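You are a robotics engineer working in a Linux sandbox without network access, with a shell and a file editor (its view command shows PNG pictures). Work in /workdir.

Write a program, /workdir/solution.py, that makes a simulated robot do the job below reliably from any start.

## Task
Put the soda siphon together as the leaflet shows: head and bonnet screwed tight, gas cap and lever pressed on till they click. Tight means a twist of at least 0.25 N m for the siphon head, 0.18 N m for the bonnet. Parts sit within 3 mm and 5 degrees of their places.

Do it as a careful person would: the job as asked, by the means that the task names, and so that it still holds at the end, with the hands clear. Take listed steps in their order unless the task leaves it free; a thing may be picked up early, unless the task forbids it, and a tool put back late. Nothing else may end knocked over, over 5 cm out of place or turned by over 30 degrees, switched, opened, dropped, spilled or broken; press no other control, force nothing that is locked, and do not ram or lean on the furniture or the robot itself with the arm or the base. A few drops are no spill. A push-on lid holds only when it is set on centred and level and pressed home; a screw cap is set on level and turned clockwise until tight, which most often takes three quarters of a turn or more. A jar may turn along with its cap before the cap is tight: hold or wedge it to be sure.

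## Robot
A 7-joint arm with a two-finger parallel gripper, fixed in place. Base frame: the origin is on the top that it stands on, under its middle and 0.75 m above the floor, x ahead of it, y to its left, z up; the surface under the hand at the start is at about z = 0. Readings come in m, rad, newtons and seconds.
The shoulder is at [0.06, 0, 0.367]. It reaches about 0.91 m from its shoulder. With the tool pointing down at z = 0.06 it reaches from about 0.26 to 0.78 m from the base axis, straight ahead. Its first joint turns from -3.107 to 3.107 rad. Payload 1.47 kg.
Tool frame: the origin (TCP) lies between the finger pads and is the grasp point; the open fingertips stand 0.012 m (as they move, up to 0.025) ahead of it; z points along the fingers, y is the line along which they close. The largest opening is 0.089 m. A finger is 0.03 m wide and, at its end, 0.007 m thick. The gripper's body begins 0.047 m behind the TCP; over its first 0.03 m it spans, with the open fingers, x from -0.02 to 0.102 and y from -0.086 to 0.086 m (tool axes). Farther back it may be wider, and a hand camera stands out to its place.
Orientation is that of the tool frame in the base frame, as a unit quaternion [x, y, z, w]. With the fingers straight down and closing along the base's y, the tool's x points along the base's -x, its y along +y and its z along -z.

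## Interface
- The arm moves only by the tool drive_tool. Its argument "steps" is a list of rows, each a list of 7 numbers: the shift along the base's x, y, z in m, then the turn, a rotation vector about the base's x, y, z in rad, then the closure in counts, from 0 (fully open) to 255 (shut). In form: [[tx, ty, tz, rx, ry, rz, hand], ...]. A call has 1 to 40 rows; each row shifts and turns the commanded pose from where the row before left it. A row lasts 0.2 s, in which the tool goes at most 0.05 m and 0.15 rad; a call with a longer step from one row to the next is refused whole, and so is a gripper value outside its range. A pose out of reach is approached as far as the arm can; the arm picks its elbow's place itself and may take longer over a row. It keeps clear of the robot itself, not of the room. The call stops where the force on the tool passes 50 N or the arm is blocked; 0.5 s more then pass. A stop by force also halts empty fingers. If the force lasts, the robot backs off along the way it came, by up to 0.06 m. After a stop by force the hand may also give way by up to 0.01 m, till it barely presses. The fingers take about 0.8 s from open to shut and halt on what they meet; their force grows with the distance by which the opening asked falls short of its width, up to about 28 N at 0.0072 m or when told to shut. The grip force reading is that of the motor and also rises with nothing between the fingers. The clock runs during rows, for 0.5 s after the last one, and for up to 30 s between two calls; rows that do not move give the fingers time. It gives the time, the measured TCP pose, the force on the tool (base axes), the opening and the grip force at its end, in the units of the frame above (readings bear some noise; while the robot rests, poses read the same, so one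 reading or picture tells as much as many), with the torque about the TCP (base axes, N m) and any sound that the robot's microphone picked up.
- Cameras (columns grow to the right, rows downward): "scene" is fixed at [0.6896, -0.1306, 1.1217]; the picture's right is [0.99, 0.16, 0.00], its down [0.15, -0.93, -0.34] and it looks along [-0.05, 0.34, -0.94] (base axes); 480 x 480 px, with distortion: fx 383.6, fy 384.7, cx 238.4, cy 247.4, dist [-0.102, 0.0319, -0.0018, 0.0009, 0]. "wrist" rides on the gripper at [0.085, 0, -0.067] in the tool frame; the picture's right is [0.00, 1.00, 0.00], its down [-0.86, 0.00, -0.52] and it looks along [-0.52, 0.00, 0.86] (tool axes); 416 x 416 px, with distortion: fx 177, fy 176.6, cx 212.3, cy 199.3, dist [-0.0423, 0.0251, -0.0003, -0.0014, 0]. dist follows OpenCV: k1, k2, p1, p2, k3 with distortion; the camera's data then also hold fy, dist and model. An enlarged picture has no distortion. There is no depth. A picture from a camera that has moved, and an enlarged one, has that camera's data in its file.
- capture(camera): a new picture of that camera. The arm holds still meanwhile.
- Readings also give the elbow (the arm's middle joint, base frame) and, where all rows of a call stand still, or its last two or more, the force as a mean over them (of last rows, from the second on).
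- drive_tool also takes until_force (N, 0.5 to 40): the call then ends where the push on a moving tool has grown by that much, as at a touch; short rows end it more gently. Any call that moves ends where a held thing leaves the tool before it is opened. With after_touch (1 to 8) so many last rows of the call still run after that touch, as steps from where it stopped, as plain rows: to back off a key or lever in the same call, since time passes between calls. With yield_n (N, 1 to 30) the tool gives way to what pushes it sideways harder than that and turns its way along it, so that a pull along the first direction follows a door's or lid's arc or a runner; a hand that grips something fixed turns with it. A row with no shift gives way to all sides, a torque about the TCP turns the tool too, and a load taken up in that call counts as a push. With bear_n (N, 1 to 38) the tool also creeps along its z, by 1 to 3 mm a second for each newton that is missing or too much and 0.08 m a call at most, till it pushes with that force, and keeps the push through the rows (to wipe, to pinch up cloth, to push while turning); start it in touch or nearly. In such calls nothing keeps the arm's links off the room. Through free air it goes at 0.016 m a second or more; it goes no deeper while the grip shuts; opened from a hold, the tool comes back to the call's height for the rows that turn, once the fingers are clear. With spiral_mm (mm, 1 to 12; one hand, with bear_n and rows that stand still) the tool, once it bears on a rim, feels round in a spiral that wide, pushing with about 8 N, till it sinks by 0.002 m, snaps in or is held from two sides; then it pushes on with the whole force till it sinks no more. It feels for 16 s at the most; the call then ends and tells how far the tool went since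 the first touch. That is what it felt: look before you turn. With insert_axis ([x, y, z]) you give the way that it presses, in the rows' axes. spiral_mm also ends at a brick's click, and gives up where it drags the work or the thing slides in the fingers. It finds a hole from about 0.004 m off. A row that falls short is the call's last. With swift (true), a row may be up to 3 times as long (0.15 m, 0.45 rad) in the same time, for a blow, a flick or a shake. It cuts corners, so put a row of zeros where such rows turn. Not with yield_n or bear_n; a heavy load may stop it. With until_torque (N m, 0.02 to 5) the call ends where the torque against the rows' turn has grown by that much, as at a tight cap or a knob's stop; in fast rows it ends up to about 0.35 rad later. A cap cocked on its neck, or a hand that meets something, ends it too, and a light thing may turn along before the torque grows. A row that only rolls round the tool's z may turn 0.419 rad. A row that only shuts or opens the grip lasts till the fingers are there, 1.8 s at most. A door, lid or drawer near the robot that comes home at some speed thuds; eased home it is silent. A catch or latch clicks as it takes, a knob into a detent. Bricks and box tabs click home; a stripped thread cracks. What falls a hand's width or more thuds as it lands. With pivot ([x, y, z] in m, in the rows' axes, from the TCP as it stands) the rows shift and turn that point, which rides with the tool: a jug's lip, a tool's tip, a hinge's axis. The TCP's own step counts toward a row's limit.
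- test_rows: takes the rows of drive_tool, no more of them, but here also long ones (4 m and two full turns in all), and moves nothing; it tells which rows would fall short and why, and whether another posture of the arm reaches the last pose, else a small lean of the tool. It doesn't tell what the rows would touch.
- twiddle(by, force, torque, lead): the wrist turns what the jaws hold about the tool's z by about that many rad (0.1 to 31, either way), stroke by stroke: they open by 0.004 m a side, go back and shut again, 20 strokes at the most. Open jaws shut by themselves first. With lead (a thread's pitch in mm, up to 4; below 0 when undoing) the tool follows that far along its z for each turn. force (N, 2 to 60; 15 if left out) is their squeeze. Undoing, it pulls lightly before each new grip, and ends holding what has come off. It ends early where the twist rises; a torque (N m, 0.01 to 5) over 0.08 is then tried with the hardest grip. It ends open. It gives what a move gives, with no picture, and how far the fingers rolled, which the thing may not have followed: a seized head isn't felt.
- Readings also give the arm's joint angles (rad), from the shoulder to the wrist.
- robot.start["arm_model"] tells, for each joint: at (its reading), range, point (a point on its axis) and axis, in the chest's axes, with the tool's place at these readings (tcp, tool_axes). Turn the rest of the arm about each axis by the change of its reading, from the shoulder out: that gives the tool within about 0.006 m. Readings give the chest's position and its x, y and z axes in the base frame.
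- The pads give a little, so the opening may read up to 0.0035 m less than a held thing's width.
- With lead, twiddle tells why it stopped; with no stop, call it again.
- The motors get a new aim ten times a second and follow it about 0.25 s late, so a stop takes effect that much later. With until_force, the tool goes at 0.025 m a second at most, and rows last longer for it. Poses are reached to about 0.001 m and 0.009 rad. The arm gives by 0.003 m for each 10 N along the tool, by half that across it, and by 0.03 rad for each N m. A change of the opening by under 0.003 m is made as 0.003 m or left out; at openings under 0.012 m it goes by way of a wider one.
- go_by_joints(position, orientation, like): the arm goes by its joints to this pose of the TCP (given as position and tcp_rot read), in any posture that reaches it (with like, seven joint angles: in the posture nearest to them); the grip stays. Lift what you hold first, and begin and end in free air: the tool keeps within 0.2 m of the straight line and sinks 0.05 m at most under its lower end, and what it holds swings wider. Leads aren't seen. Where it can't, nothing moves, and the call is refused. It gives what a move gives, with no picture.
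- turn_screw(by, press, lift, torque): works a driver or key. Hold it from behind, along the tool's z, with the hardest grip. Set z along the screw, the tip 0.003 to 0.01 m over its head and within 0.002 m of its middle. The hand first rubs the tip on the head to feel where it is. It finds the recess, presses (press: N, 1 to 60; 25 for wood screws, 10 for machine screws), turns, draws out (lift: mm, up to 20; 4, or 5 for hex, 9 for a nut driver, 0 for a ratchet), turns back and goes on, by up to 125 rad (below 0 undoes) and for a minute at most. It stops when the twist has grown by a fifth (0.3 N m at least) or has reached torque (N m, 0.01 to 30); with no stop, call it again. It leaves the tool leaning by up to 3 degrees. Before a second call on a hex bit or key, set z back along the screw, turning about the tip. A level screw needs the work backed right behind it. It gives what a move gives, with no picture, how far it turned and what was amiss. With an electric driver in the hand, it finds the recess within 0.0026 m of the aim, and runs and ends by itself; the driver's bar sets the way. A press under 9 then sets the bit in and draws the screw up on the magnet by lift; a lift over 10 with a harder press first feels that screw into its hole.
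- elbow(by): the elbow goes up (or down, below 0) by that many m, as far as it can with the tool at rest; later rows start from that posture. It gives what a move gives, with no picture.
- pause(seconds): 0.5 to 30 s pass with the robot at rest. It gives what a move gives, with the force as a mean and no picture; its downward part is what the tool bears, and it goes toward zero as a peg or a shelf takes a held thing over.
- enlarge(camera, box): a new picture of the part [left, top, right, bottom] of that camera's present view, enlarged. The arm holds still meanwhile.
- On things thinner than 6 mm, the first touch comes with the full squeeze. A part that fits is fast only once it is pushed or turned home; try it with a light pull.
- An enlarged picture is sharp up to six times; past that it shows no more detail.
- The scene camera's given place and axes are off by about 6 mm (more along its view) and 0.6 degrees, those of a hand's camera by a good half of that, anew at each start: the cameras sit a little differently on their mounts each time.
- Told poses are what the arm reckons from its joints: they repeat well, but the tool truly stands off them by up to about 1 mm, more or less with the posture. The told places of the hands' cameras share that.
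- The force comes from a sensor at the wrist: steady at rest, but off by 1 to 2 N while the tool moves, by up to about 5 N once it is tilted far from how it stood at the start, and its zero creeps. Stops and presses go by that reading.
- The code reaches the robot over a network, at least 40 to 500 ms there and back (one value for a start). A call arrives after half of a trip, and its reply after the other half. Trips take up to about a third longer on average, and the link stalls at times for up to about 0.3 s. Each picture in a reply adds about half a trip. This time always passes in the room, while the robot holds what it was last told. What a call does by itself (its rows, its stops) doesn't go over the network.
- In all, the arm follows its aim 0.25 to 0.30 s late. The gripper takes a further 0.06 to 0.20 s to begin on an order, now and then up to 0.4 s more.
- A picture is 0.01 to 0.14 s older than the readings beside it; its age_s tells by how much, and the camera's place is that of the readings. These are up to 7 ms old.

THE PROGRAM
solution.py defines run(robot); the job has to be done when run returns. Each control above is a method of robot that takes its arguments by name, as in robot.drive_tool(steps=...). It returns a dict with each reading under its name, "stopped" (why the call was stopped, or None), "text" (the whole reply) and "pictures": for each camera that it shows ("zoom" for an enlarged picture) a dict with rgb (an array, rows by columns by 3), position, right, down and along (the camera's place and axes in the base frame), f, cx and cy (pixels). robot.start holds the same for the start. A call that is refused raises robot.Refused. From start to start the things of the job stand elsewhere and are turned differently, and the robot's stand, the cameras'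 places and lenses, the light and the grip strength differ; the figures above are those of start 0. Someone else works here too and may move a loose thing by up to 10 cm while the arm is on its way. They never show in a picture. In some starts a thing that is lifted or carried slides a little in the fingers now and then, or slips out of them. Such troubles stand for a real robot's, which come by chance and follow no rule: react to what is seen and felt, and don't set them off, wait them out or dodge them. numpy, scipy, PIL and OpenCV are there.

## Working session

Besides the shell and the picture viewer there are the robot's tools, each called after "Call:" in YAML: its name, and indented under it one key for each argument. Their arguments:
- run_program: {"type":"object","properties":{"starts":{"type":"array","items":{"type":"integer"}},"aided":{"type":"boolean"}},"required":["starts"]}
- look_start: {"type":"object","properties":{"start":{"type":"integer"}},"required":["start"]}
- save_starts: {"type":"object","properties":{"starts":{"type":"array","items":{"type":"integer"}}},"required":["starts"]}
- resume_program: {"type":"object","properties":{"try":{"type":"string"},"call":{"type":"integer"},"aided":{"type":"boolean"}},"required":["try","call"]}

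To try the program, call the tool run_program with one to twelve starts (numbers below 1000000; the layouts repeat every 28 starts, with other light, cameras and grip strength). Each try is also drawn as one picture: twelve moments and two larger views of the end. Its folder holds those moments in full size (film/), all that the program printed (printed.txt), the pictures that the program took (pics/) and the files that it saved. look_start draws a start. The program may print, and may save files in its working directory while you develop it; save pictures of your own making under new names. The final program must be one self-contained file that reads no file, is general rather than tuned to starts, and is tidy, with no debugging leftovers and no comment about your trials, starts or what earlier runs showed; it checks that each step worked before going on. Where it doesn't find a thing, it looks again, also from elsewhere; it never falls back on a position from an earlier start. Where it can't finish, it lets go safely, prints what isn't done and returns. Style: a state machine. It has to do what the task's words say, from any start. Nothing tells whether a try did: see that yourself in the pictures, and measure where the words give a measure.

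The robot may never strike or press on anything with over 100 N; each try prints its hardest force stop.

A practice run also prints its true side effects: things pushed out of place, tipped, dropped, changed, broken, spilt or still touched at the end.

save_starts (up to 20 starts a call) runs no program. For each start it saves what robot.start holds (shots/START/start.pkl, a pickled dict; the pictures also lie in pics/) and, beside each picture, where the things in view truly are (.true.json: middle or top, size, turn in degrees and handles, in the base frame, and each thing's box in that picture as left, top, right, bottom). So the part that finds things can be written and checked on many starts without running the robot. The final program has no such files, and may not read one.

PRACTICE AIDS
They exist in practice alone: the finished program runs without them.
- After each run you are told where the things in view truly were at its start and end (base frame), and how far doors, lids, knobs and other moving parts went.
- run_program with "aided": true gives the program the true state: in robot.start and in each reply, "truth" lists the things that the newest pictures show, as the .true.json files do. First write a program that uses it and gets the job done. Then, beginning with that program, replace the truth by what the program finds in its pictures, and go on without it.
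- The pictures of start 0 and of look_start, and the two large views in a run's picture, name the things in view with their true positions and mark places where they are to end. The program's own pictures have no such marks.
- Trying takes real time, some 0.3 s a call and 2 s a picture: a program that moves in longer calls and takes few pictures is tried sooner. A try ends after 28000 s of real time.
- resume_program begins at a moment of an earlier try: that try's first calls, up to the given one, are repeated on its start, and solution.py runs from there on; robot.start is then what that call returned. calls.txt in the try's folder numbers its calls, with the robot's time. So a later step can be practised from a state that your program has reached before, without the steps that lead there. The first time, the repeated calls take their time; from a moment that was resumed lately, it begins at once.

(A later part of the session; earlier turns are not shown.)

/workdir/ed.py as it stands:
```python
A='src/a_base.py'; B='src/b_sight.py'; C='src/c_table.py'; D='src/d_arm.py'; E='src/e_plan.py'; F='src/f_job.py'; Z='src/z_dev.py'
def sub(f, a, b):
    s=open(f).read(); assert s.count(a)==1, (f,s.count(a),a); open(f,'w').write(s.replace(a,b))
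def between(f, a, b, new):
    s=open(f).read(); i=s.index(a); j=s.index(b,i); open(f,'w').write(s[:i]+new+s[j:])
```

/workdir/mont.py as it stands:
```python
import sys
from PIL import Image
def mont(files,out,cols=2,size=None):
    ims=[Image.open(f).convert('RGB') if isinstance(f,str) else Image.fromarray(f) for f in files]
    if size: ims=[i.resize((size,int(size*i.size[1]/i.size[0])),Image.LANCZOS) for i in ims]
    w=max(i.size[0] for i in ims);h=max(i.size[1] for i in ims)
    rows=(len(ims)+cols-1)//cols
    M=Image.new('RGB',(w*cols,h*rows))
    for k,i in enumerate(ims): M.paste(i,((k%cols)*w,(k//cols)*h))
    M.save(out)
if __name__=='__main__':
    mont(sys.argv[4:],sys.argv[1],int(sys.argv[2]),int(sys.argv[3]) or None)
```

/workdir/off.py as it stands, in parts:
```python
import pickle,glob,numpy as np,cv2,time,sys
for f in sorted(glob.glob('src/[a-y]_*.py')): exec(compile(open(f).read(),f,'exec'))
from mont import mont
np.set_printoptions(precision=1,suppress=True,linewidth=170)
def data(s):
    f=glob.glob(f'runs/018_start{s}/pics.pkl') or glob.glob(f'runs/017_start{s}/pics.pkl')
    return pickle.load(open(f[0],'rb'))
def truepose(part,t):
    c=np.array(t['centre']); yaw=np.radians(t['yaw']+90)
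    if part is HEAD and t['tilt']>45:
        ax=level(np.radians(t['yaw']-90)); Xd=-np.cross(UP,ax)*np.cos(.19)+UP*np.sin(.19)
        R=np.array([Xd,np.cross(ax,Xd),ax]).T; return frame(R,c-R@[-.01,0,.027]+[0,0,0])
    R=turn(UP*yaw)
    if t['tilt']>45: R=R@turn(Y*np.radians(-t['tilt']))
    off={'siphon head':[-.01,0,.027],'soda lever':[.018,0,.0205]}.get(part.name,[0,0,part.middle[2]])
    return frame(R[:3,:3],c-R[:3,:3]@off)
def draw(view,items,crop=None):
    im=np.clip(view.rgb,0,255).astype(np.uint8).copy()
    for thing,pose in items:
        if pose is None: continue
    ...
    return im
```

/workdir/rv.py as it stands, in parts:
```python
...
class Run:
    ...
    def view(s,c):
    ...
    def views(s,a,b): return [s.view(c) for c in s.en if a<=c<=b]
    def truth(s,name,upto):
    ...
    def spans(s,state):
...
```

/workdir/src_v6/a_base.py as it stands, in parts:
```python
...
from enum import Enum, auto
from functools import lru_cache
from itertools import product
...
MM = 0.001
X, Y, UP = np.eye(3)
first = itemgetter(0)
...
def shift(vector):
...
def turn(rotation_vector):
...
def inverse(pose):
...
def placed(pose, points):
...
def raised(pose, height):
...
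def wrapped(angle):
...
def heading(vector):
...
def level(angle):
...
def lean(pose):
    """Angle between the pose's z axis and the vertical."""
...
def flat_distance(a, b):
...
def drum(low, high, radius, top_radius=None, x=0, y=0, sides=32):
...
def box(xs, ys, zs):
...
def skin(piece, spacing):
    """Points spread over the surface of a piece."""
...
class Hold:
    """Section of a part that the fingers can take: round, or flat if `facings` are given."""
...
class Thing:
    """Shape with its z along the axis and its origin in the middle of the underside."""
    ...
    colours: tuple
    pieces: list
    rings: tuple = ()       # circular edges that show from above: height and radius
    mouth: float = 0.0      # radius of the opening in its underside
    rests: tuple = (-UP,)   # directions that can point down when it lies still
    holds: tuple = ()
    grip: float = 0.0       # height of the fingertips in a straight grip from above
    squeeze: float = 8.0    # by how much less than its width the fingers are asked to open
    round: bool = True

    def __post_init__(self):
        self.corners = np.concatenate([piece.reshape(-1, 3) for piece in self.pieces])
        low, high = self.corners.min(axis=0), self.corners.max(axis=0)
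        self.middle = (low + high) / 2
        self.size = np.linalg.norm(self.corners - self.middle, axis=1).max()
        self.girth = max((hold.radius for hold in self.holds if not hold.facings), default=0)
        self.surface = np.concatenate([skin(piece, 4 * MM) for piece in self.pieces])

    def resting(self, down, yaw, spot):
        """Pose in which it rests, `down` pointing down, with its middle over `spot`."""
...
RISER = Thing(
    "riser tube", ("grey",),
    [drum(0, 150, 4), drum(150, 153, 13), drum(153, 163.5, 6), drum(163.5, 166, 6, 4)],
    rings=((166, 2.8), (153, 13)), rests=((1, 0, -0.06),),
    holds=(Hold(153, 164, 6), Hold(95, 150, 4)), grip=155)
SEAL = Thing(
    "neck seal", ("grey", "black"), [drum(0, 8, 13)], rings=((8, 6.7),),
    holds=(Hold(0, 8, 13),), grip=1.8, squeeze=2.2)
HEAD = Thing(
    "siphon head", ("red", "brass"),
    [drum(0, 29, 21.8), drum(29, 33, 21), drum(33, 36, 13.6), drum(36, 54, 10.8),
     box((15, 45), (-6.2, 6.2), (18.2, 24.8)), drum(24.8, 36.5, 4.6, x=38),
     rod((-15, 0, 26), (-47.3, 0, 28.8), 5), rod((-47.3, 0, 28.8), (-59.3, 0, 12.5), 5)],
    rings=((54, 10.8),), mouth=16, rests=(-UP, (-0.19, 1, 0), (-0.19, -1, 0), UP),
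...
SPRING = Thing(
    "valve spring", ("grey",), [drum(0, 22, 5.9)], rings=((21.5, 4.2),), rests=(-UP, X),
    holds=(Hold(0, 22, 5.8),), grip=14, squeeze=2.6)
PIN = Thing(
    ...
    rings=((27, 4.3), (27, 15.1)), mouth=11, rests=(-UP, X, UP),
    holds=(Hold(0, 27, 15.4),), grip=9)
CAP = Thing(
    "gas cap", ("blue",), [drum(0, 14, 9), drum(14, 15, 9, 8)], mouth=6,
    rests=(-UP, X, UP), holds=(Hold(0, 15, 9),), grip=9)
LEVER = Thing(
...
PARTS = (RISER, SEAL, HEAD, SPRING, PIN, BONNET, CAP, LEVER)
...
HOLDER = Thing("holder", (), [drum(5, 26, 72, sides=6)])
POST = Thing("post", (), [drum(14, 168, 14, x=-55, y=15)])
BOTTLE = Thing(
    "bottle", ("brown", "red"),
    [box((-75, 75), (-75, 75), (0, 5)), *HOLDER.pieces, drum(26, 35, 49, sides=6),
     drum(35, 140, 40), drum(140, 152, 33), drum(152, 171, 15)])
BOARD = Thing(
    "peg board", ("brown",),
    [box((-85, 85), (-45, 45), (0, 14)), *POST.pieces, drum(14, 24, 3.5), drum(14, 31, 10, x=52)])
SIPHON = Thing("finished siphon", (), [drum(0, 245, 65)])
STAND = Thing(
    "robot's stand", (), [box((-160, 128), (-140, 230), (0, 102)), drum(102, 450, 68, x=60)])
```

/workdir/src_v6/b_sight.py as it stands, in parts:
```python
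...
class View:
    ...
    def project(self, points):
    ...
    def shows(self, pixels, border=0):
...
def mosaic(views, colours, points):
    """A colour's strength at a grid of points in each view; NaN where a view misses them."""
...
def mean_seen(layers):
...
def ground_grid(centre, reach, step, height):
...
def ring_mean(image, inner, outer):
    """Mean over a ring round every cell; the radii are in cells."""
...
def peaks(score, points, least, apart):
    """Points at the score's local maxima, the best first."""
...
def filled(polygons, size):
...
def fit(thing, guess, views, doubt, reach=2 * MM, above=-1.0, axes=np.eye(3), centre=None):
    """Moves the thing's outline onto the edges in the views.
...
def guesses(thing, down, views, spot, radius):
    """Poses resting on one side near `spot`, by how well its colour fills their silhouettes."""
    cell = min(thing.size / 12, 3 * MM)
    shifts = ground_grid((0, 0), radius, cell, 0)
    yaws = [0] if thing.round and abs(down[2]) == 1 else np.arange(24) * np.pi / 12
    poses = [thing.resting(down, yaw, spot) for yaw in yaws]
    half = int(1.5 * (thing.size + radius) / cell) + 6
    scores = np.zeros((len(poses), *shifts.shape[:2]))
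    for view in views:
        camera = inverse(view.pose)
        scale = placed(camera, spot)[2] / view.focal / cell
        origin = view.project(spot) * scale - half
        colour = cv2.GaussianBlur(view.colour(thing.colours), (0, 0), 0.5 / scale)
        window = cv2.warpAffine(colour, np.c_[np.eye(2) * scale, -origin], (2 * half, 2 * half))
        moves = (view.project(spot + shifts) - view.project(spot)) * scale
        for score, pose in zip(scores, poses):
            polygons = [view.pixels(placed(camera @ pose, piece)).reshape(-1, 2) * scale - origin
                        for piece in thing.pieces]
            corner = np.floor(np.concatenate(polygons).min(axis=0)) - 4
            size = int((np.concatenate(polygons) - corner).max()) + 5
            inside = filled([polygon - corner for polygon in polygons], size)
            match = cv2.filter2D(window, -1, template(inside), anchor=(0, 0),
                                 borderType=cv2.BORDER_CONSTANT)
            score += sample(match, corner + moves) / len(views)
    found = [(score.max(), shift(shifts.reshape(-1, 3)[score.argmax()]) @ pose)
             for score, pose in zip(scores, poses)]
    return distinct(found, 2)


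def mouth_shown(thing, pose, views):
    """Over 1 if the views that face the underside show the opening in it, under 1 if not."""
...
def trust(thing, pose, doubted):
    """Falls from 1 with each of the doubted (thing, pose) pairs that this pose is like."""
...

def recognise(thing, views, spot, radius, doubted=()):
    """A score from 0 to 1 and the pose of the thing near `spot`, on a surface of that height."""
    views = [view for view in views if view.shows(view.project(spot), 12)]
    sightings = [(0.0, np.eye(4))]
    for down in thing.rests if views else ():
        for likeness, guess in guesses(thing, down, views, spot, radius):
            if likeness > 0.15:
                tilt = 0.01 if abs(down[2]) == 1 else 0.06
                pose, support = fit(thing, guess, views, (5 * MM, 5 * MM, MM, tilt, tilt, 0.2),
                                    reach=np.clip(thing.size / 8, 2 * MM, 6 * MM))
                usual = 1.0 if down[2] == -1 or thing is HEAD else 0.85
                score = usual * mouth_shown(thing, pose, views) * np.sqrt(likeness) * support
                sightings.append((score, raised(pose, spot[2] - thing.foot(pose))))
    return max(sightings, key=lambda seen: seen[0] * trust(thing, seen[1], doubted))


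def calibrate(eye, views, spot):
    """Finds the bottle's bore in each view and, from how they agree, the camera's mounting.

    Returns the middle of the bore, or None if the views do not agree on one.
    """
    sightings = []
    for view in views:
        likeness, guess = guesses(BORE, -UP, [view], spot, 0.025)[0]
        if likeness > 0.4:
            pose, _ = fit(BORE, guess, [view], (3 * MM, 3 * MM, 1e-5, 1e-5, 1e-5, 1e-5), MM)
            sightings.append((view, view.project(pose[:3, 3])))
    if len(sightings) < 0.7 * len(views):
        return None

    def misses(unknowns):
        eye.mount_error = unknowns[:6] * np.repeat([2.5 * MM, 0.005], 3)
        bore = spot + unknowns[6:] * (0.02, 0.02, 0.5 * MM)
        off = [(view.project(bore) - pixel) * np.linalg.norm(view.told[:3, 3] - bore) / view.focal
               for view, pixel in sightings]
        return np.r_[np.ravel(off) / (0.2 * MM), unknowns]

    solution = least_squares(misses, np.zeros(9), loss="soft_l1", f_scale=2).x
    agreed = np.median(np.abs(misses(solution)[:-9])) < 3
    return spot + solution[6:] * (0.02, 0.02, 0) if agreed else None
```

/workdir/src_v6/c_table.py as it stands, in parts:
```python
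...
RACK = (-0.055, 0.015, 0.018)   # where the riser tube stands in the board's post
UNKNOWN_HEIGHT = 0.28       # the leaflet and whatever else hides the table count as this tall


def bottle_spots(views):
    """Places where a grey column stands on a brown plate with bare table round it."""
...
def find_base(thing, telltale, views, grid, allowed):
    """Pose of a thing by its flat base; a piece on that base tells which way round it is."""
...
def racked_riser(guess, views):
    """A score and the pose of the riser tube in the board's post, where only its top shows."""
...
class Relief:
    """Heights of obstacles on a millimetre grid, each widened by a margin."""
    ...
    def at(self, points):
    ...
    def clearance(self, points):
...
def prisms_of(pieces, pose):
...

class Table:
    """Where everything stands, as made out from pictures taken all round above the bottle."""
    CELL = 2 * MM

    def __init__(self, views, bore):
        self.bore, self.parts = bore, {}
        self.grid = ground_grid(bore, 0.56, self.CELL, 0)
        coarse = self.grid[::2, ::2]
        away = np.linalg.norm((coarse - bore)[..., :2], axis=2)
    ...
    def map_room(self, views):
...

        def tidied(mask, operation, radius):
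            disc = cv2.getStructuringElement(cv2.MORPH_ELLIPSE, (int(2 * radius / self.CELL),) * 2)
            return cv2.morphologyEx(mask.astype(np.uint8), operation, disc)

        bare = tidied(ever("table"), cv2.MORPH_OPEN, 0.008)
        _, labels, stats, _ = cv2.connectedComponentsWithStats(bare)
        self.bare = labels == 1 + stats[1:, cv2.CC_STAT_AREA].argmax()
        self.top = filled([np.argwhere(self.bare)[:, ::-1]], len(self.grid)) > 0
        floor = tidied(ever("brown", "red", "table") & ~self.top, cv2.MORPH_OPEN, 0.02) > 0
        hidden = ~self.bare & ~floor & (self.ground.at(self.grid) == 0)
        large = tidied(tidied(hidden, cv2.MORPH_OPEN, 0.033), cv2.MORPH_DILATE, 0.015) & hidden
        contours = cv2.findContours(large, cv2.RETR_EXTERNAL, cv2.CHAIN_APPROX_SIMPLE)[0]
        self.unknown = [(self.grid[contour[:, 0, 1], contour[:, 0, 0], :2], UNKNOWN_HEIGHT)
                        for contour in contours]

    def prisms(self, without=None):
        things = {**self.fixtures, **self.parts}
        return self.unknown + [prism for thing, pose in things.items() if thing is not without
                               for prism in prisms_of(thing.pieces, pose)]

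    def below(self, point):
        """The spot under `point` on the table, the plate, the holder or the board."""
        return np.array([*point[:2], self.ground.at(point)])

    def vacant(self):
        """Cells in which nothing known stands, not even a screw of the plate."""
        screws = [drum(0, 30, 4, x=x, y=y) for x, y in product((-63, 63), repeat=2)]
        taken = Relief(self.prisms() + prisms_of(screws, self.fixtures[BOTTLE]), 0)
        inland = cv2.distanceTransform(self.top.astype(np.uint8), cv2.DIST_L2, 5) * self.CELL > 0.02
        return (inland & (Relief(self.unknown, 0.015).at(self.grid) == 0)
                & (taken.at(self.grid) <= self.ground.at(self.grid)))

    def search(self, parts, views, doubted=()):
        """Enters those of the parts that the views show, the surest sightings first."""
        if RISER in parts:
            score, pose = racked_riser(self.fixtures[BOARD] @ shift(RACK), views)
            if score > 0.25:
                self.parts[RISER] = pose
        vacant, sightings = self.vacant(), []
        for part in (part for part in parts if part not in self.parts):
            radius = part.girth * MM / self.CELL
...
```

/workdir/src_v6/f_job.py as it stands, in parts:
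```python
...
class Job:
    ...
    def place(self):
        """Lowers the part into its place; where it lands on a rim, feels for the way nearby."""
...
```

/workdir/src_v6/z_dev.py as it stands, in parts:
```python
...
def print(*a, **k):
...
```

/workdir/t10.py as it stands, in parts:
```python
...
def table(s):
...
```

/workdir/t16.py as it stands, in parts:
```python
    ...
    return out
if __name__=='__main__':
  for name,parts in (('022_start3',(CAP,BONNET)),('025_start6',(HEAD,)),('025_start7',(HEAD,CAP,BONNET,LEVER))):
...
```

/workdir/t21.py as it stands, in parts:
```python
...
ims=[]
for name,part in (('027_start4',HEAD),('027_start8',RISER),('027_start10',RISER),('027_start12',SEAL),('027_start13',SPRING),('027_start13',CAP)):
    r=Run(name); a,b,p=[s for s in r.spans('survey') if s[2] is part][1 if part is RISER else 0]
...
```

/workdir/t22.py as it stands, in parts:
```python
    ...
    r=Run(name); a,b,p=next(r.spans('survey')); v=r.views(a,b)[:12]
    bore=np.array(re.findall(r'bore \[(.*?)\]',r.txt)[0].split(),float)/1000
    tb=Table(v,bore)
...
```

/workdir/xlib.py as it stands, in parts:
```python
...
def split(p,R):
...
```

```bash
cd /workdir && cat > e1.py <<'E'
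from ed import *
# ---- shapes
sub(A,"from functools import lru_cache","from functools import cached_property, lru_cache")
sub(A,"""    round: bool = True

""","""    round: bool = True
    flat_ends: bool = False

""")
sub(A,"""        self.surface = np.concatenate([skin(piece, 4 * MM) for piece in self.pieces])

""","""        self.turn_step = np.clip(self.girth * MM / self.size, np.pi / 36, np.pi / 12)

    @cached_property
    def surface(self):
        return np.concatenate([skin(piece, 4 * MM) for piece in self.pieces])

    def slants(self):
        \"\"\"Directions all round, any of which may point down when it leans on something.\"\"\"
        step = 1.5 * self.turn_step
        return [level(around) * np.sin(tilt) - UP * np.cos(tilt)
                for tilt in np.arange(step, np.pi - 0.01, step)
                for around in ([0] if self.round else np.arange(0, 2 * np.pi, step / np.sin(tilt)))]

""")
sub(A,"""rings=((8, 6.7),),
    holds=(Hold(0, 8, 13),), grip=1.8, squeeze=2.2)""","""rings=((8, 6.7),), rests=(-UP, X),
    holds=(Hold(0, 8, 13),), grip=1.8, squeeze=2.2, flat_ends=True)""")
sub(A,"holds=(Hold(0, 22, 5.8),), grip=14, squeeze=2.6)","holds=(Hold(0, 22, 5.8),), grip=14, squeeze=2.6, flat_ends=True)")
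sub(A,"holds=(Hold(0, 27, 15.4),), grip=9)","holds=(Hold(0, 27, 15.4),), grip=9, flat_ends=True)")
sub(A,"holds=(Hold(0, 15, 9),), grip=9)","holds=(Hold(0, 15, 9),), grip=9, flat_ends=True)")
sub(A,'''STAND = Thing(''','''WALL = Thing("wall", (), [box((-1000, 0), (-3000, 3000), (0, 2000))])
STAND = Thing(''')
# ---- sight
sub(B,"""    yaws = [0] if thing.round and abs(down[2]) == 1 else np.arange(24) * np.pi / 12
""","""    yaws = [0] if thing.round and abs(down[2]) == 1 else np.arange(0, 6.28, thing.turn_step)
""")
between(B,"def recognise(","def calibrate(",'''def recognise(thing, views, spot, radius, doubted=(), leaning=False):
    """A score from 0 to 1 and the pose of the thing near `spot`, on a surface of that height.

    It is taken to rest on one of its sides, or else to be `leaning` in any way.
    """
    options = [(likeness, guess, down) for down in (thing.slants() if leaning else thing.rests)
               for likeness, guess in guesses(thing, down, views, spot, radius) if likeness > 0.15]
    sightings = [(0.0, np.eye(4))]
    for likeness, guess, down in sorted(options, key=first, reverse=True)[:10]:
        tilt, lift = (0.2, 5) if leaning else (0.01 if abs(down[2]) == 1 else 0.06, 1)
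        pose, support = fit(thing, guess, views, (5 * MM, 5 * MM, lift * MM, tilt, tilt, 0.2),
                            reach=np.clip(thing.size / 8, 2 * MM, 6 * MM))
        score = mouth_shown(thing, pose, views) * np.sqrt(likeness) * support
        foot = thing.foot(pose)
        sightings.append((0.8 * score, raised(pose, max(0, -foot))) if leaning
                         else (score, raised(pose, spot[2] - foot)))
    return max(sightings, key=lambda seen: seen[0] * trust(thing, seen[1], doubted))


''')
E
python3 e1.py && cat > t24.py <<'E'
from rv import *
ims=[]
for name,part in (('027_start4',HEAD),('027_start8',RISER),('027_start10',RISER),('027_start13',SPRING)):
    r=Run(name); a,b,p=[s for s in r.spans('survey') if s[2] is part][1 if part is RISER else 0]
    a,b,p=[s for s in r.spans('locate') if s[2] is part and s[0]>a][0]; v=r.views(a,b); t=r.truth(part.name,b)
    spot=np.array([*t['centre'][:2],0])+[.004,-.004,0]
    for L in (False,True):
        t0=time.time(); s,pose=recognise(part,v,spot,.012,(),L)
        print(name,part.name,L,round(s,2),round(np.degrees(lean(pose)),1),t['tilt'],(placed(pose,part.middle)-t['centre'])*1000,'foot',round(part.foot(pose)*1000,1),'cpu',round(time.time()-t0,1))
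        ims+=[draw(w,[(part,pose)]) for w in v]
mont(ims,'v/a.png',6,300)
E
python3 t24.py
```

```text
027_start4 siphon head False 0.21 0.1 116 [ -8.2 -16.8   3. ] foot -0.0 cpu 1.1
027_start4 siphon head True 0.69 116.8 116 [0.5 0.6 0.8] foot 0.0 cpu 8.4
027_start8 riser tube False 0.64 91.5 92 [-0.5  0.2 -1.2] foot 0.0 cpu 0.3
027_start8 riser tube True 0.57 91.9 92 [-0.7  0.2  0.8] foot 1.5 cpu 5.9
027_start10 riser tube False 0.76 86.4 87 [ 1.8 -0.4  0.2] foot 0.0 cpu 0.4
027_start10 riser tube True 0.59 86.3 87 [ 1.7 -0.3  0.3] foot 0.0 cpu 6.8
027_start13 valve spring False 0.4 88.3 90 [-0.5 -0.4  0.2] foot 0.0 cpu 0.1
027_start13 valve spring True 0.34 43.2 90 [-0.8 -0.7  6.1] foot 0.0 cpu 0.5
```

View /workdir/v/a.png

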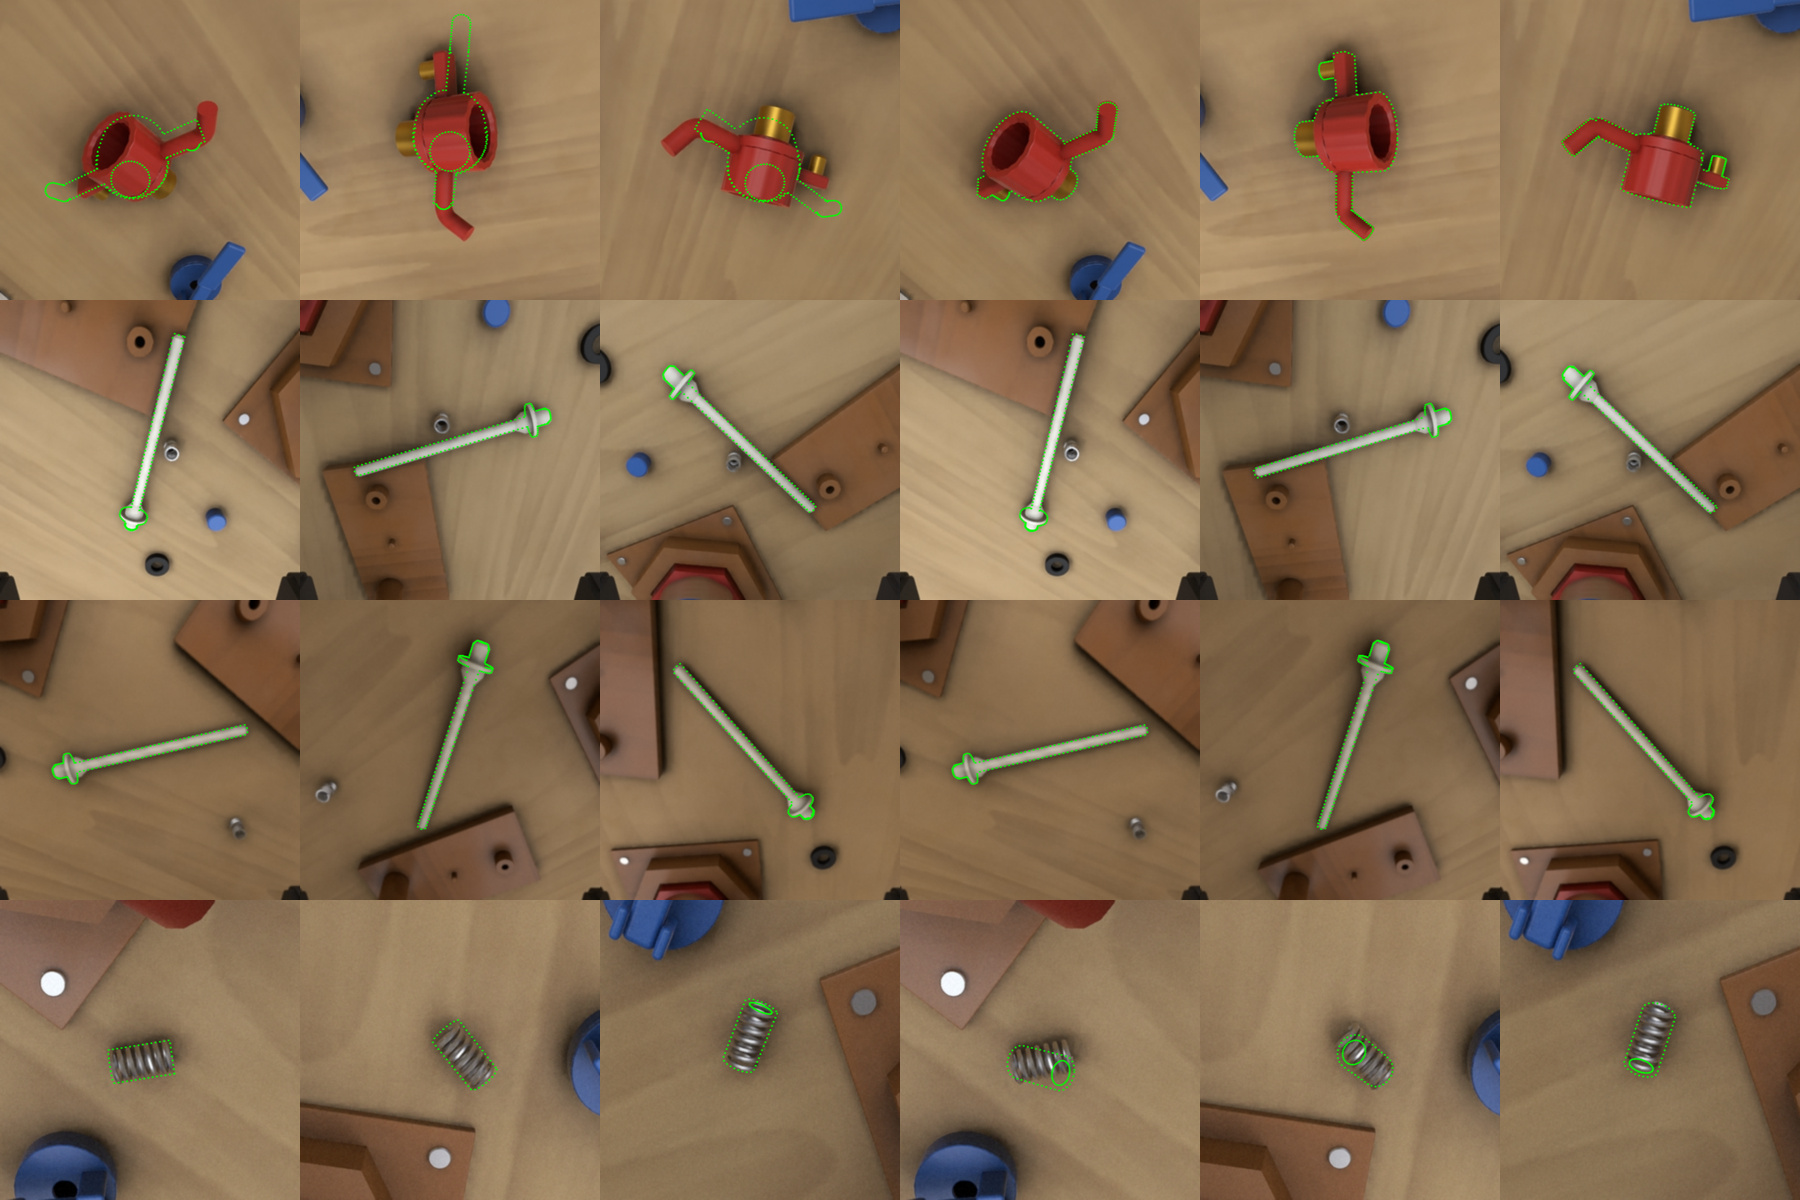

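```bash
cd /workdir && cat > e2.py <<'E'
from ed import *
sub(B,"(0.8 * score, raised","(0.65 * score, raised")
sub(C,'''UNKNOWN_HEIGHT = 0.28       # the leaflet and whatever else hides the table count as this tall
''','''UNKNOWN_HEIGHT = 0.28           # the leaflet and whatever else hides the table count as this tall
NO_WALL = shift(-3 * X)
CELL = 2 * MM                   # of the map of the table
''')
s=open(C).read(); s=s[:s.index("class Table:")]
s+='''def tidied(mask, operation, radius):
    kernel = cv2.getStructuringElement(cv2.MORPH_ELLIPSE, (int(2 * radius / CELL),) * 2)
    return cv2.morphologyEx(mask.astype(np.uint8), operation, kernel) > 0


def room_in(mask):
    """Each cell's distance from the border of the mask."""
    return cv2.distanceTransform(mask.astype(np.uint8), cv2.DIST_L2, 5) * CELL


def find_wall(hull, feet):
    """The side of the table's hull with most points at which something rises from the table.

    The pose's x axis points from the wall into the room.
    """
    best, wall = 0.1 / CELL, NO_WALL
    for yaw in np.radians(np.arange(0, 360, 0.25)):
        depths, edge = feet @ level(yaw), (hull @ level(yaw)).min()
        along = depths < edge + 5 * MM
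        if edge < -0.25 and along.sum() > best:
            best, wall = along.sum(), turn(UP * yaw) @ shift(X * np.median(depths[along]))
    return wall


class Table:
    """Where everything stands, as made out from pictures taken all round above the bottle."""

    def __init__(self, views, bore):
        self.bore, self.parts = bore, {}
        self.grid = ground_grid(bore, 0.56, CELL, 0)
        coarse = self.grid[::2, ::2]
        away = np.linalg.norm((coarse - bore)[..., :2], axis=2)
        self.fixtures = {STAND: np.eye(4),
                         BOTTLE: find_base(BOTTLE, HOLDER, views, coarse, away < 3 * MM),
                         BOARD: find_base(BOARD, POST, views, coarse, away > 0.11)}
        bottle, board = (prisms_of(thing.pieces, self.fixtures[thing]) for thing in (BOTTLE, BOARD))
        self.ground, self.screens = Relief(bottle[:2] + board[:1], 0), Relief(bottle + board, 0)
        self.wooden, self.ruddy = np.full((2, *self.grid.shape[:2]), -1.0)
        self.map_room(views)

    def map_room(self, views):
        """Adds views to the map of the bare table, the wall, and large things in the way."""
        for strength, colours in ((self.wooden, ["table"]), (self.ruddy, ["table", "brown", "red"])):
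            strength[:] = np.fmax.reduce([strength, *mosaic(views, colours, self.grid)])
        bare = tidied(self.wooden > 0.5, cv2.MORPH_OPEN, 0.008).astype(np.uint8)
        _, labels, stats, _ = cv2.connectedComponentsWithStats(bare)
        self.bare = labels == 1 + stats[1:, cv2.CC_STAT_AREA].argmax()
        hull = cv2.convexHull(np.argwhere(self.bare))[:, 0]
        top = filled([hull[:, ::-1]], len(self.grid)) > 0
        floor = tidied((self.ruddy > 0.5) & ~top, cv2.MORPH_OPEN, 0.02)
        hidden = ~self.bare & ~floor & (self.ground.at(self.grid) == 0)
        solid = tidied(hidden & (self.wooden >= 0), cv2.MORPH_OPEN, 0.02)
        feet = self.bare & (room_in(~solid) < 1.5 * CELL)
        self.wall = find_wall(self.grid[tuple(hull.T)], self.grid[feet])
        hidden &= placed(inverse(self.wall), self.grid)[..., 0] > 2 * CELL
        self.large = tidied(hidden, cv2.MORPH_OPEN, 0.033)
        self.fringe = hidden & (room_in(~self.large) < 0.015)
        self.inland = room_in(top & ~self.large) > 0.008

    def prisms(self, without=None):
        """Outlines and heights of all that stands on the table."""
        parts = [prism for part, pose in self.parts.items() for prism in prisms_of(part.pieces, pose)]
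        unknown = self.large | self.fringe & (Relief(parts, 0.015).at(self.grid) == 0)
        contours = cv2.findContours(unknown.astype(np.uint8), cv2.RETR_EXTERNAL,
                                    cv2.CHAIN_APPROX_SIMPLE)[0]
        return [(self.grid[contour[:, 0, 1], contour[:, 0, 0], :2], UNKNOWN_HEIGHT)
                for contour in contours] + [
            prism for thing, pose in {**self.fixtures, **self.parts}.items() if thing is not without
            for prism in prisms_of(thing.pieces, pose)]

    def enter(self, part, pose):
        """Notes a measured pose; a part that lies against the wall tells where that is."""
        self.parts[part] = pose
        gap = placed(inverse(self.wall) @ pose, part.corners)[:, 0].min()
        if gap < 4 * MM:
            self.wall = self.wall @ shift(X * gap)

    def below(self, point):
        """The spot under `point` on the table, the plate, the holder or the board."""
        return np.array([*point[:2], self.ground.at(point)])

    def in_sight(self, spot, views):
        """The views in which neither the bottle nor the post hides the spot."""
        point, steps = spot + UP * 0.015, np.linspace(0.01, 0.6, 100)[:, None]
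        return [view for view in views if view.shows(view.project(spot), 12)
                and self.screens.clearance(point + steps * (view.pose[:3, 3] - point)) > -0.02]

    def vacant(self):
        """Cells in which nothing known stands, not even a screw of the plate."""
        screws = [drum(0, 30, 4, x=x, y=y) for x, y in product((-63, 63), repeat=2)]
        known = [prism for thing, pose in {**self.fixtures, **self.parts}.items()
                 for prism in prisms_of(thing.pieces, pose)]
        taken = Relief(known + prisms_of(screws, self.fixtures[BOTTLE]), 0)
        return self.inland & (taken.at(self.grid) <= self.ground.at(self.grid))

    def fits_in(self, part, pose):
        """Whether no other thing is known to be in that place."""
        middle = placed(pose, part.middle)
        return (self.screens.at(middle) < self.ground.at(middle) + 0.016
                and all(np.linalg.norm(placed(other_pose, other.surface) - middle, axis=1).min() > 9 * MM
                        for other, other_pose in self.parts.items()))

    def search(self, parts, views, doubted=(), leaning=False):
        """Enters those of the parts that the views show, the surest sightings first."""
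        if RISER in parts and RISER not in self.parts:
            score, pose = racked_riser(self.fixtures[BOARD] @ shift(RACK), views)
            if score > 0.25:
                self.parts[RISER] = pose
        vacant, sightings = self.vacant(), []
        for part in (part for part in parts if part not in self.parts):
            radius = part.girth * MM / CELL
            heights = self.ground.at(self.grid) + min(part.middle[2], 0.015)
            colour = mean_seen(mosaic(views, part.colours, self.grid + UP * heights[..., None]))
            colour *= self.inland
            blob = ring_mean(colour, 0, radius) - 0.7 * ring_mean(colour, radius + 4, radius + 9)
            for spot in map(self.below, peaks(blob * vacant, self.grid, 0.08, 13)[:8]):
                if len(showing_it := self.in_sight(spot, views)) > 1:
                    score, pose = recognise(part, showing_it, spot, part.size / 3 + 8 * MM,
                                            doubted, leaning)
                    sightings.append((score * trust(part, pose, doubted), part, pose))
        for score, part, pose in sorted(sightings, key=first, reverse=True):
            if score > 0.28 and part not in self.parts and self.fits_in(part, pose):
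                self.parts[part] = pose

    def free_spots(self, shoulder, count=3):
        """Roomy spots of bare table within easy reach, ahead of the robot if there are any."""
        room = room_in(self.bare & (Relief(self.prisms(), 0).at(self.grid) == 0))
        reach = np.linalg.norm((self.grid - shoulder)[..., :2], axis=2)
        away = np.linalg.norm((self.grid - self.bore)[..., :2], axis=2)
        score = (np.minimum(room, 0.13) - 0.1 * away - np.maximum(np.abs(reach - 0.47) - 0.08, 0)
                 - 0.2 * np.maximum(0.2 - self.grid[..., 0], 0))
        return peaks(score, self.grid, 0, 41)[:count]
'''
open(C,'w').write(s)
E
python3 e2.py && cat > t25.py <<'E'
# every survey of the given runs, offline: first sweep only
from rv import *
def bore_of(r): return np.array(re.findall(r'bore \[(.*?)\]',r.txt)[-1].split(),float)/1000
def installed(r,b):
    out={}
    for p in PARTS:
        t=r.truth(p.name,b)
        if t and t['centre'][2]>.1 and flat_distance(t['centre'],bore_of(r))<.05: out[p]=truepose(p,t)
    return out
if __name__=='__main__':
  for name in sys.argv[1:]:
    r=Run(name); bore=bore_of(r); last=None
    for a,b,p in r.spans('survey'):
        t=r.truth(p.name,b)
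        if not t or (p,t['centre'])==last: continue
        last=(p,t['centre']); V=r.views(a,b); v=V[:12]; b0=[c for c in r.en if a<=c<=b][:12][-1]
        t0=time.time(); tb=Table(v,bore); tb.parts.update(installed(r,b0)); todo=[q for q in PARTS if q not in tb.parts]; tb.search(todo,v); note=''
        if p not in tb.parts: tb.search([p],v,(),True); note+=' leaning'
        for k in range(12,len(V),12):
            if p not in tb.parts: tb.map_room(V[k:k+12]); tb.search(todo,V[k:k+12]); note+=f' sweep{k//12}'
        w=inverse(tb.wall); out=[]
        for q in todo:
            t=r.truth(q.name,b)
            if q not in tb.parts: out.append(f'{q.name} NONE'); continue
            e=flat_distance(placed(tb.parts[q],q.middle),t['centre'])*1000; l=np.degrees(lean(tb.parts[q]))
            if e>4 or abs(l-t['tilt'])>10 or (q is p and t['tilt']>10): out.append(f"{q.name} e{e:.0f} lean {l:.0f}/{t['tilt']}")
        print(name,a,p.name,f'wall {placed(w,bore)[0]*1000:.1f} yaw {np.degrees(wrapped(4*(heading(tb.wall[:3,0])-heading(tb.fixtures[BOTTLE][:3,0])))/4):.1f} {time.time()-t0:.0f}s',note,out,flush=True)
E
(python3 t25.py 027_start4 027_start8 027_start10 027_start12 027_start13 025_start6 025_start7 025_start9 > v/o1.txt 2>&1 &  python3 t25.py 026_start0 026_start2 026_start5 026_start11 026_start12 026_start14 026_start15 026_start16 026_start17 026_start19 025_start18 027_start1 027_start3 > v/o2.txt 2>&1; wait); cat v/o1.txt v/o2.txt | cut -c1-200
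```

```text
027_start4 42 riser tube wall 433.6 yaw -0.1 17s  []
027_start4 207 siphon head wall 433.5 yaw -0.1 11s  ['siphon head e4 lean 95/116']
027_start8 40 riser tube wall 3549.5 yaw -0.0 13s  []
027_start8 79 riser tube wall 3549.5 yaw -0.0 14s  ['riser tube e0 lean 90/92']
027_start10 39 riser tube wall 3451.0 yaw 0.0 15s  []
027_start10 76 riser tube wall 3451.0 yaw 0.1 19s  ['riser tube e3 lean 86/87']
027_start12 41 riser tube wall 432.0 yaw -0.1 11s  ['riser tube e7 lean 0/0']
027_start12 77 riser tube wall 432.0 yaw -0.1 13s  ['riser tube e6 lean 0/0']
027_start12 146 neck seal wall 432.0 yaw -0.1 15s  ['neck seal e2 lean 91/90']
027_start13 41 riser tube wall 3549.8 yaw -0.3 22s  []
027_start13 105 neck seal wall 3549.8 yaw -0.2 20s  ['neck seal e2 lean 0/180']
027_start13 178 siphon head wall 3549.8 yaw -0.1 16s  ['siphon head e2 lean 90/90']
027_start13 243 siphon head wall 3549.8 yaw -0.2 16s  ['siphon head e1 lean 90/90']
027_start13 409 valve spring wall 3549.8 yaw -0.1 12s  ['valve spring e0 lean 90/90']
027_start13 508 valve spring wall 3549.8 yaw -0.2 13s  ['valve spring e0 lean 97/90', 'gas cap e2 lean 90/0']
027_start13 644 valve spring wall 3549.8 yaw -0.2 14s  ['valve spring e207 lean 92/90', 'gas cap e2 lean 90/0']
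027_start13 746 bonnet wall 3549.8 yaw -0.1 12s  ['bonnet e1 lean 95/90', 'gas cap e2 lean 90/0']
027_start13 902 gas cap wall 3549.8 yaw -0.3 9s  leaning ['gas cap NONE']
025_start6 16 riser tube wall 3600.3 yaw -0.1 18s  []
025_start6 124 siphon head wall 3600.3 yaw -0.1 13s  ['siphon head e2 lean 180/180']
025_start7 15 riser tube wall 3500.4 yaw 0.0 18s  ['gas cap e1 lean 89/0']
025_start9 17 riser tube wall 436.6 yaw 0.8 14s  []
025_start9 316 bonnet wall 3456.4 yaw 44.4 10s  ['gas cap e1 lean 92/0']
026_start0 40 riser tube wall 3600.2 yaw -0.2 19s  []
026_start2 42 riser tube wall 436.0 yaw 0.0 14s  []
026_start5 41 riser tube wall 3600.7 yaw 0.2 15s  ['riser tube e6 lean 0/0']
026_start11 40 riser tube wall 435.3 yaw -0.4 12s  ['neck seal e6 lean 97/0']
026_start12 41 riser tube wall 432.0 yaw -0.1 11s  ['riser tube e9 lean 0/0']
026_start14 41 riser tube wall 434.0 yaw 0.1 10s  ['gas cap NONE']
026_start14 74 valve pin wall 434.2 yaw -0.2 14s  ['valve pin e1 lean 88/90', 'gas cap NONE']
026_start14 106 valve pin wall 434.2 yaw -0.2 12s  ['valve pin e1 lean 91/90', 'gas cap NONE']
026_start14 139 valve pin wall 434.1 yaw -0.3 14s  ['valve pin e1 lean 91/90', 'gas cap NONE']
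026_start14 265 siphon head wall 434.2 yaw -0.0 14s  ['gas cap NONE']
026_start15 39 riser tube wall 433.9 yaw -0.0 16s  []
026_start16 41 riser tube wall 3500.3 yaw -0.0 17s  ['gas cap e5 lean 0/0']
026_start17 39 riser tube wall 441.1 yaw -0.0 14s  ['valve spring e279 lean 90/0']
026_start17 100 neck seal wall 441.0 yaw -0.1 13s  []
026_start17 502 soda lever wall 441.2 yaw 0.2 5s  []
026_start19 41 riser tube wall 3599.1 yaw 0.2 11s  []
025_start18 15 riser tube wall 437.6 yaw -0.6 12s  ['neck seal e4 lean 94/0', 'gas cap e1 lean 94/0']
025_start18 139 neck seal wall 437.9 yaw -0.5 16s  ['neck seal e4 lean 95/0', 'gas cap e1 lean 93/0']
025_start18 271 siphon head wall 437.5 yaw -0.6 13s  ['gas cap e1 lean 93/0']
027_start1 40 riser tube wall 438.0 yaw -0.0 18s  []
027_start3 39 riser tube wall 3450.3 yaw -0.1 14s  []
```

```bash
cd /workdir && cat > t26.py <<'E'
from t25 import *
import off
ims=[]
for name in ('027_start13','026_start0','026_start17','026_start14'):
    r=Run(name); a,b,p=next(r.spans('survey')); v=r.views(a,b)[:12]; bore=bore_of(r)
    fw=off.find_wall
    def spy(hull,feet):
        global H,Fe; H,Fe=hull,feet; return fw(hull,feet)
    off.find_wall=spy; tb=Table(v,bore); off.find_wall=fw
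    im=np.dstack([np.clip(tb.wooden,0,1)*200,np.clip(tb.ruddy,0,1)*120,tb.large*150]).astype(np.uint8).copy()
    for q in Fe: im[tuple(np.round((q[:2]-tb.grid[0,0,:2])/CELL).astype(int))]=255
    for q in H: cv2.circle(im,tuple(np.round((q[:2]-tb.grid[0,0,:2])/CELL).astype(int)[::-1]),3,(0,255,0),-1)
    for part in (CAP,SPRING):
        q=np.array(r.truth(part.name,b)['centre']); cv2.circle(im,tuple(np.round((q[:2]-tb.grid[0,0,:2])/CELL).astype(int)[::-1]),9,(0,255,255),1)
        s=tb.below(q); vs=tb.in_sight(s,v); print(name,part.name,q,len(vs),recognise(part,vs,s,.012)[0] if vs else None, tb.vacant()[tuple(np.round((q[:2]-tb.grid[0,0,:2])/CELL).astype(int))])
    ims.append(im)
mont(ims,'v/a.png',4,450)
E
python3 t26.py
```

```text
027_start13 gas cap [0.4 0.3 0. ] 5 0.8234720336603197 True
027_start13 valve spring [0.6 0.2 0. ] 4 0.7368555183690217 True
026_start0 gas cap [0.6 0.5 0. ] 5 0.7689922341133875 True
026_start0 valve spring [0.4 0.2 0. ] 5 0.6095877085341475 True
026_start17 gas cap [0.5 0.2 0. ] 4 0.752501781284151 True
026_start17 valve spring [0.6 0.4 0. ] 2 0.3912515767878981 True
026_start14 gas cap [ 0.1 -0.4  0. ] 1 0.7090867517163045 True
026_start14 valve spring [ 0.5 -0.2  0. ] 4 0.7334172323516794 True
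```

View /workdir/v/a.png

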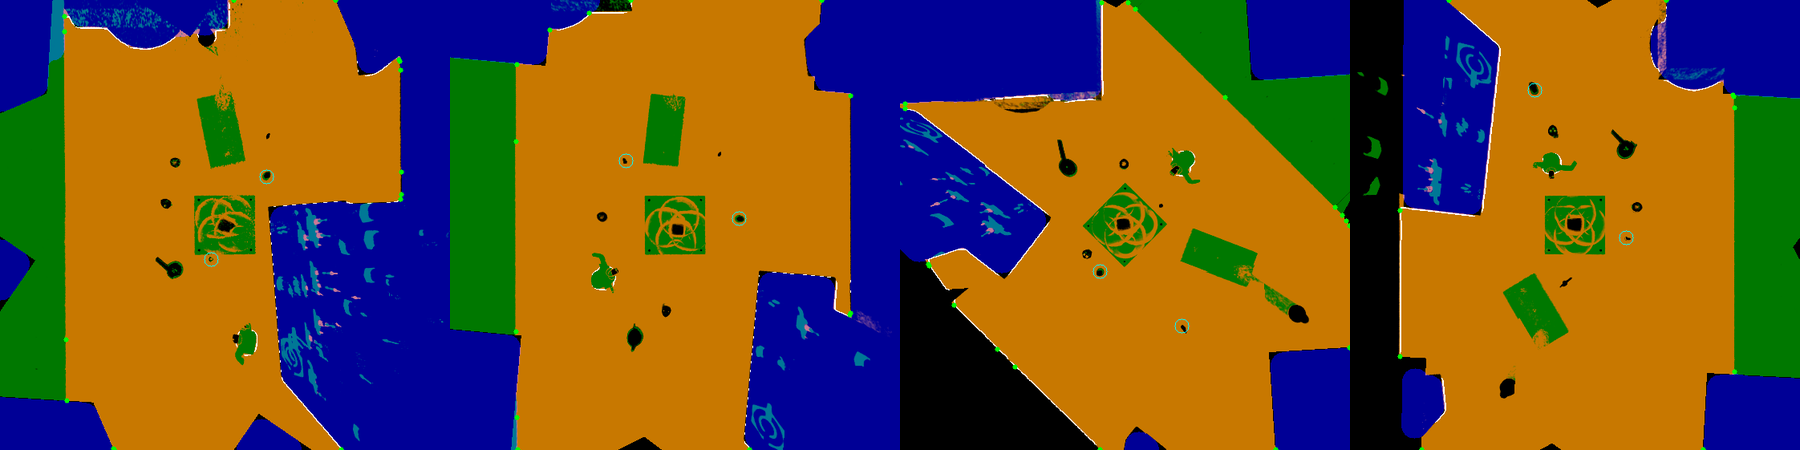

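```bash
cd /workdir && cat > e3.py <<'E'
from ed import *
sub(C,"(int(2 * radius / CELL),) * 2)","(2 * int(radius / CELL) + 1,) * 2)")
sub(C,"""                if len(showing_it := self.in_sight(spot, views)) > 1:
                    score, pose = recognise(part, showing_it, spot, part.size / 3 + 8 * MM,
                                            doubted, leaning)
                    sightings.append((score * trust(part, pose, doubted), part, pose))
""","""                score, pose = recognise(part, self.in_sight(spot, views), spot,
                                        part.size / 3 + 8 * MM, doubted, leaning)
                sightings.append((score * trust(part, pose, doubted), part, pose))
""")
E
python3 e3.py; cat > t27.py <<'E'
from t25 import *
import off
ims=[]
for name,a0,part in (('026_start17',39,SPRING),('027_start13',644,SPRING),('027_start13',902,CAP),('027_start12',146,SEAL)):
    r=Run(name); a,b,p=[s for s in r.spans('survey') if s[0]==a0][0]; v=r.views(a,b)[:12]; bore=bore_of(r)
    tb=Table(v,bore); tb.parts.update(installed(r,b)); rec=off.recognise; out=[]
    def spy(thing,views,spot,*k):
        res=rec(thing,views,spot,*k); out.append((res[0],res[1],spot,views)); return res
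    off.recognise=spy; tb.search([part],v); off.recognise=rec
    t=r.truth(part.name,b); print(name,t['centre'],'wall',placed(inverse(tb.wall),bore)[0])
    out.sort(key=first,reverse=True)
    for s,pose,spot,vs in out[:3]:
        print('   ',round(s,2),spot*1000,len(vs),round(np.degrees(lean(pose))))
        for w in (vs+vs)[:2]:
            im=draw(w,[(part,pose)]); c=w.project(spot).astype(int); im=cv2.copyMakeBorder(im,60,60,60,60,0); ims.append(im[c[1]:c[1]+120,c[0]:c[0]+120])
mont(ims,'v/a.png',6,240)
E
python3 t27.py
```

```text
026_start17 [0.638, 0.393, 0.011] wall 0.44105092184949335
    0.46 [615.7 690.4   0. ] 1 91
    0.45 [945.7 348.4   0. ] 1 90
    0.41 [887.7 282.4   0. ] 2 90
027_start13 [0.434, 0.117, 0.006] wall 0.4360000000000007
    0.34 [507.8 304.8   0. ] 4 94
    0.34 [429.8 116.8   0. ] 3 96
    0.3 [175.8 528.8   0. ] 2 90
027_start13 [0.362, 0.624, 0.009] wall 0.4360000000000007
    0.84 [357.8 618.8   0. ] 1 90
    0.41 [659.8  74.8   0. ] 5 98
    0.21 [637.8  34.8   0. ] 5 88
027_start12 [0.305, -0.068, 0.012] wall 0.43470059773771774
    0.72 [301.  -69.2   0. ] 4 91
    0.42 [ 739.  -201.2   14. ] 4 91
    0.39 [401.   22.8   0. ] 5 93
```

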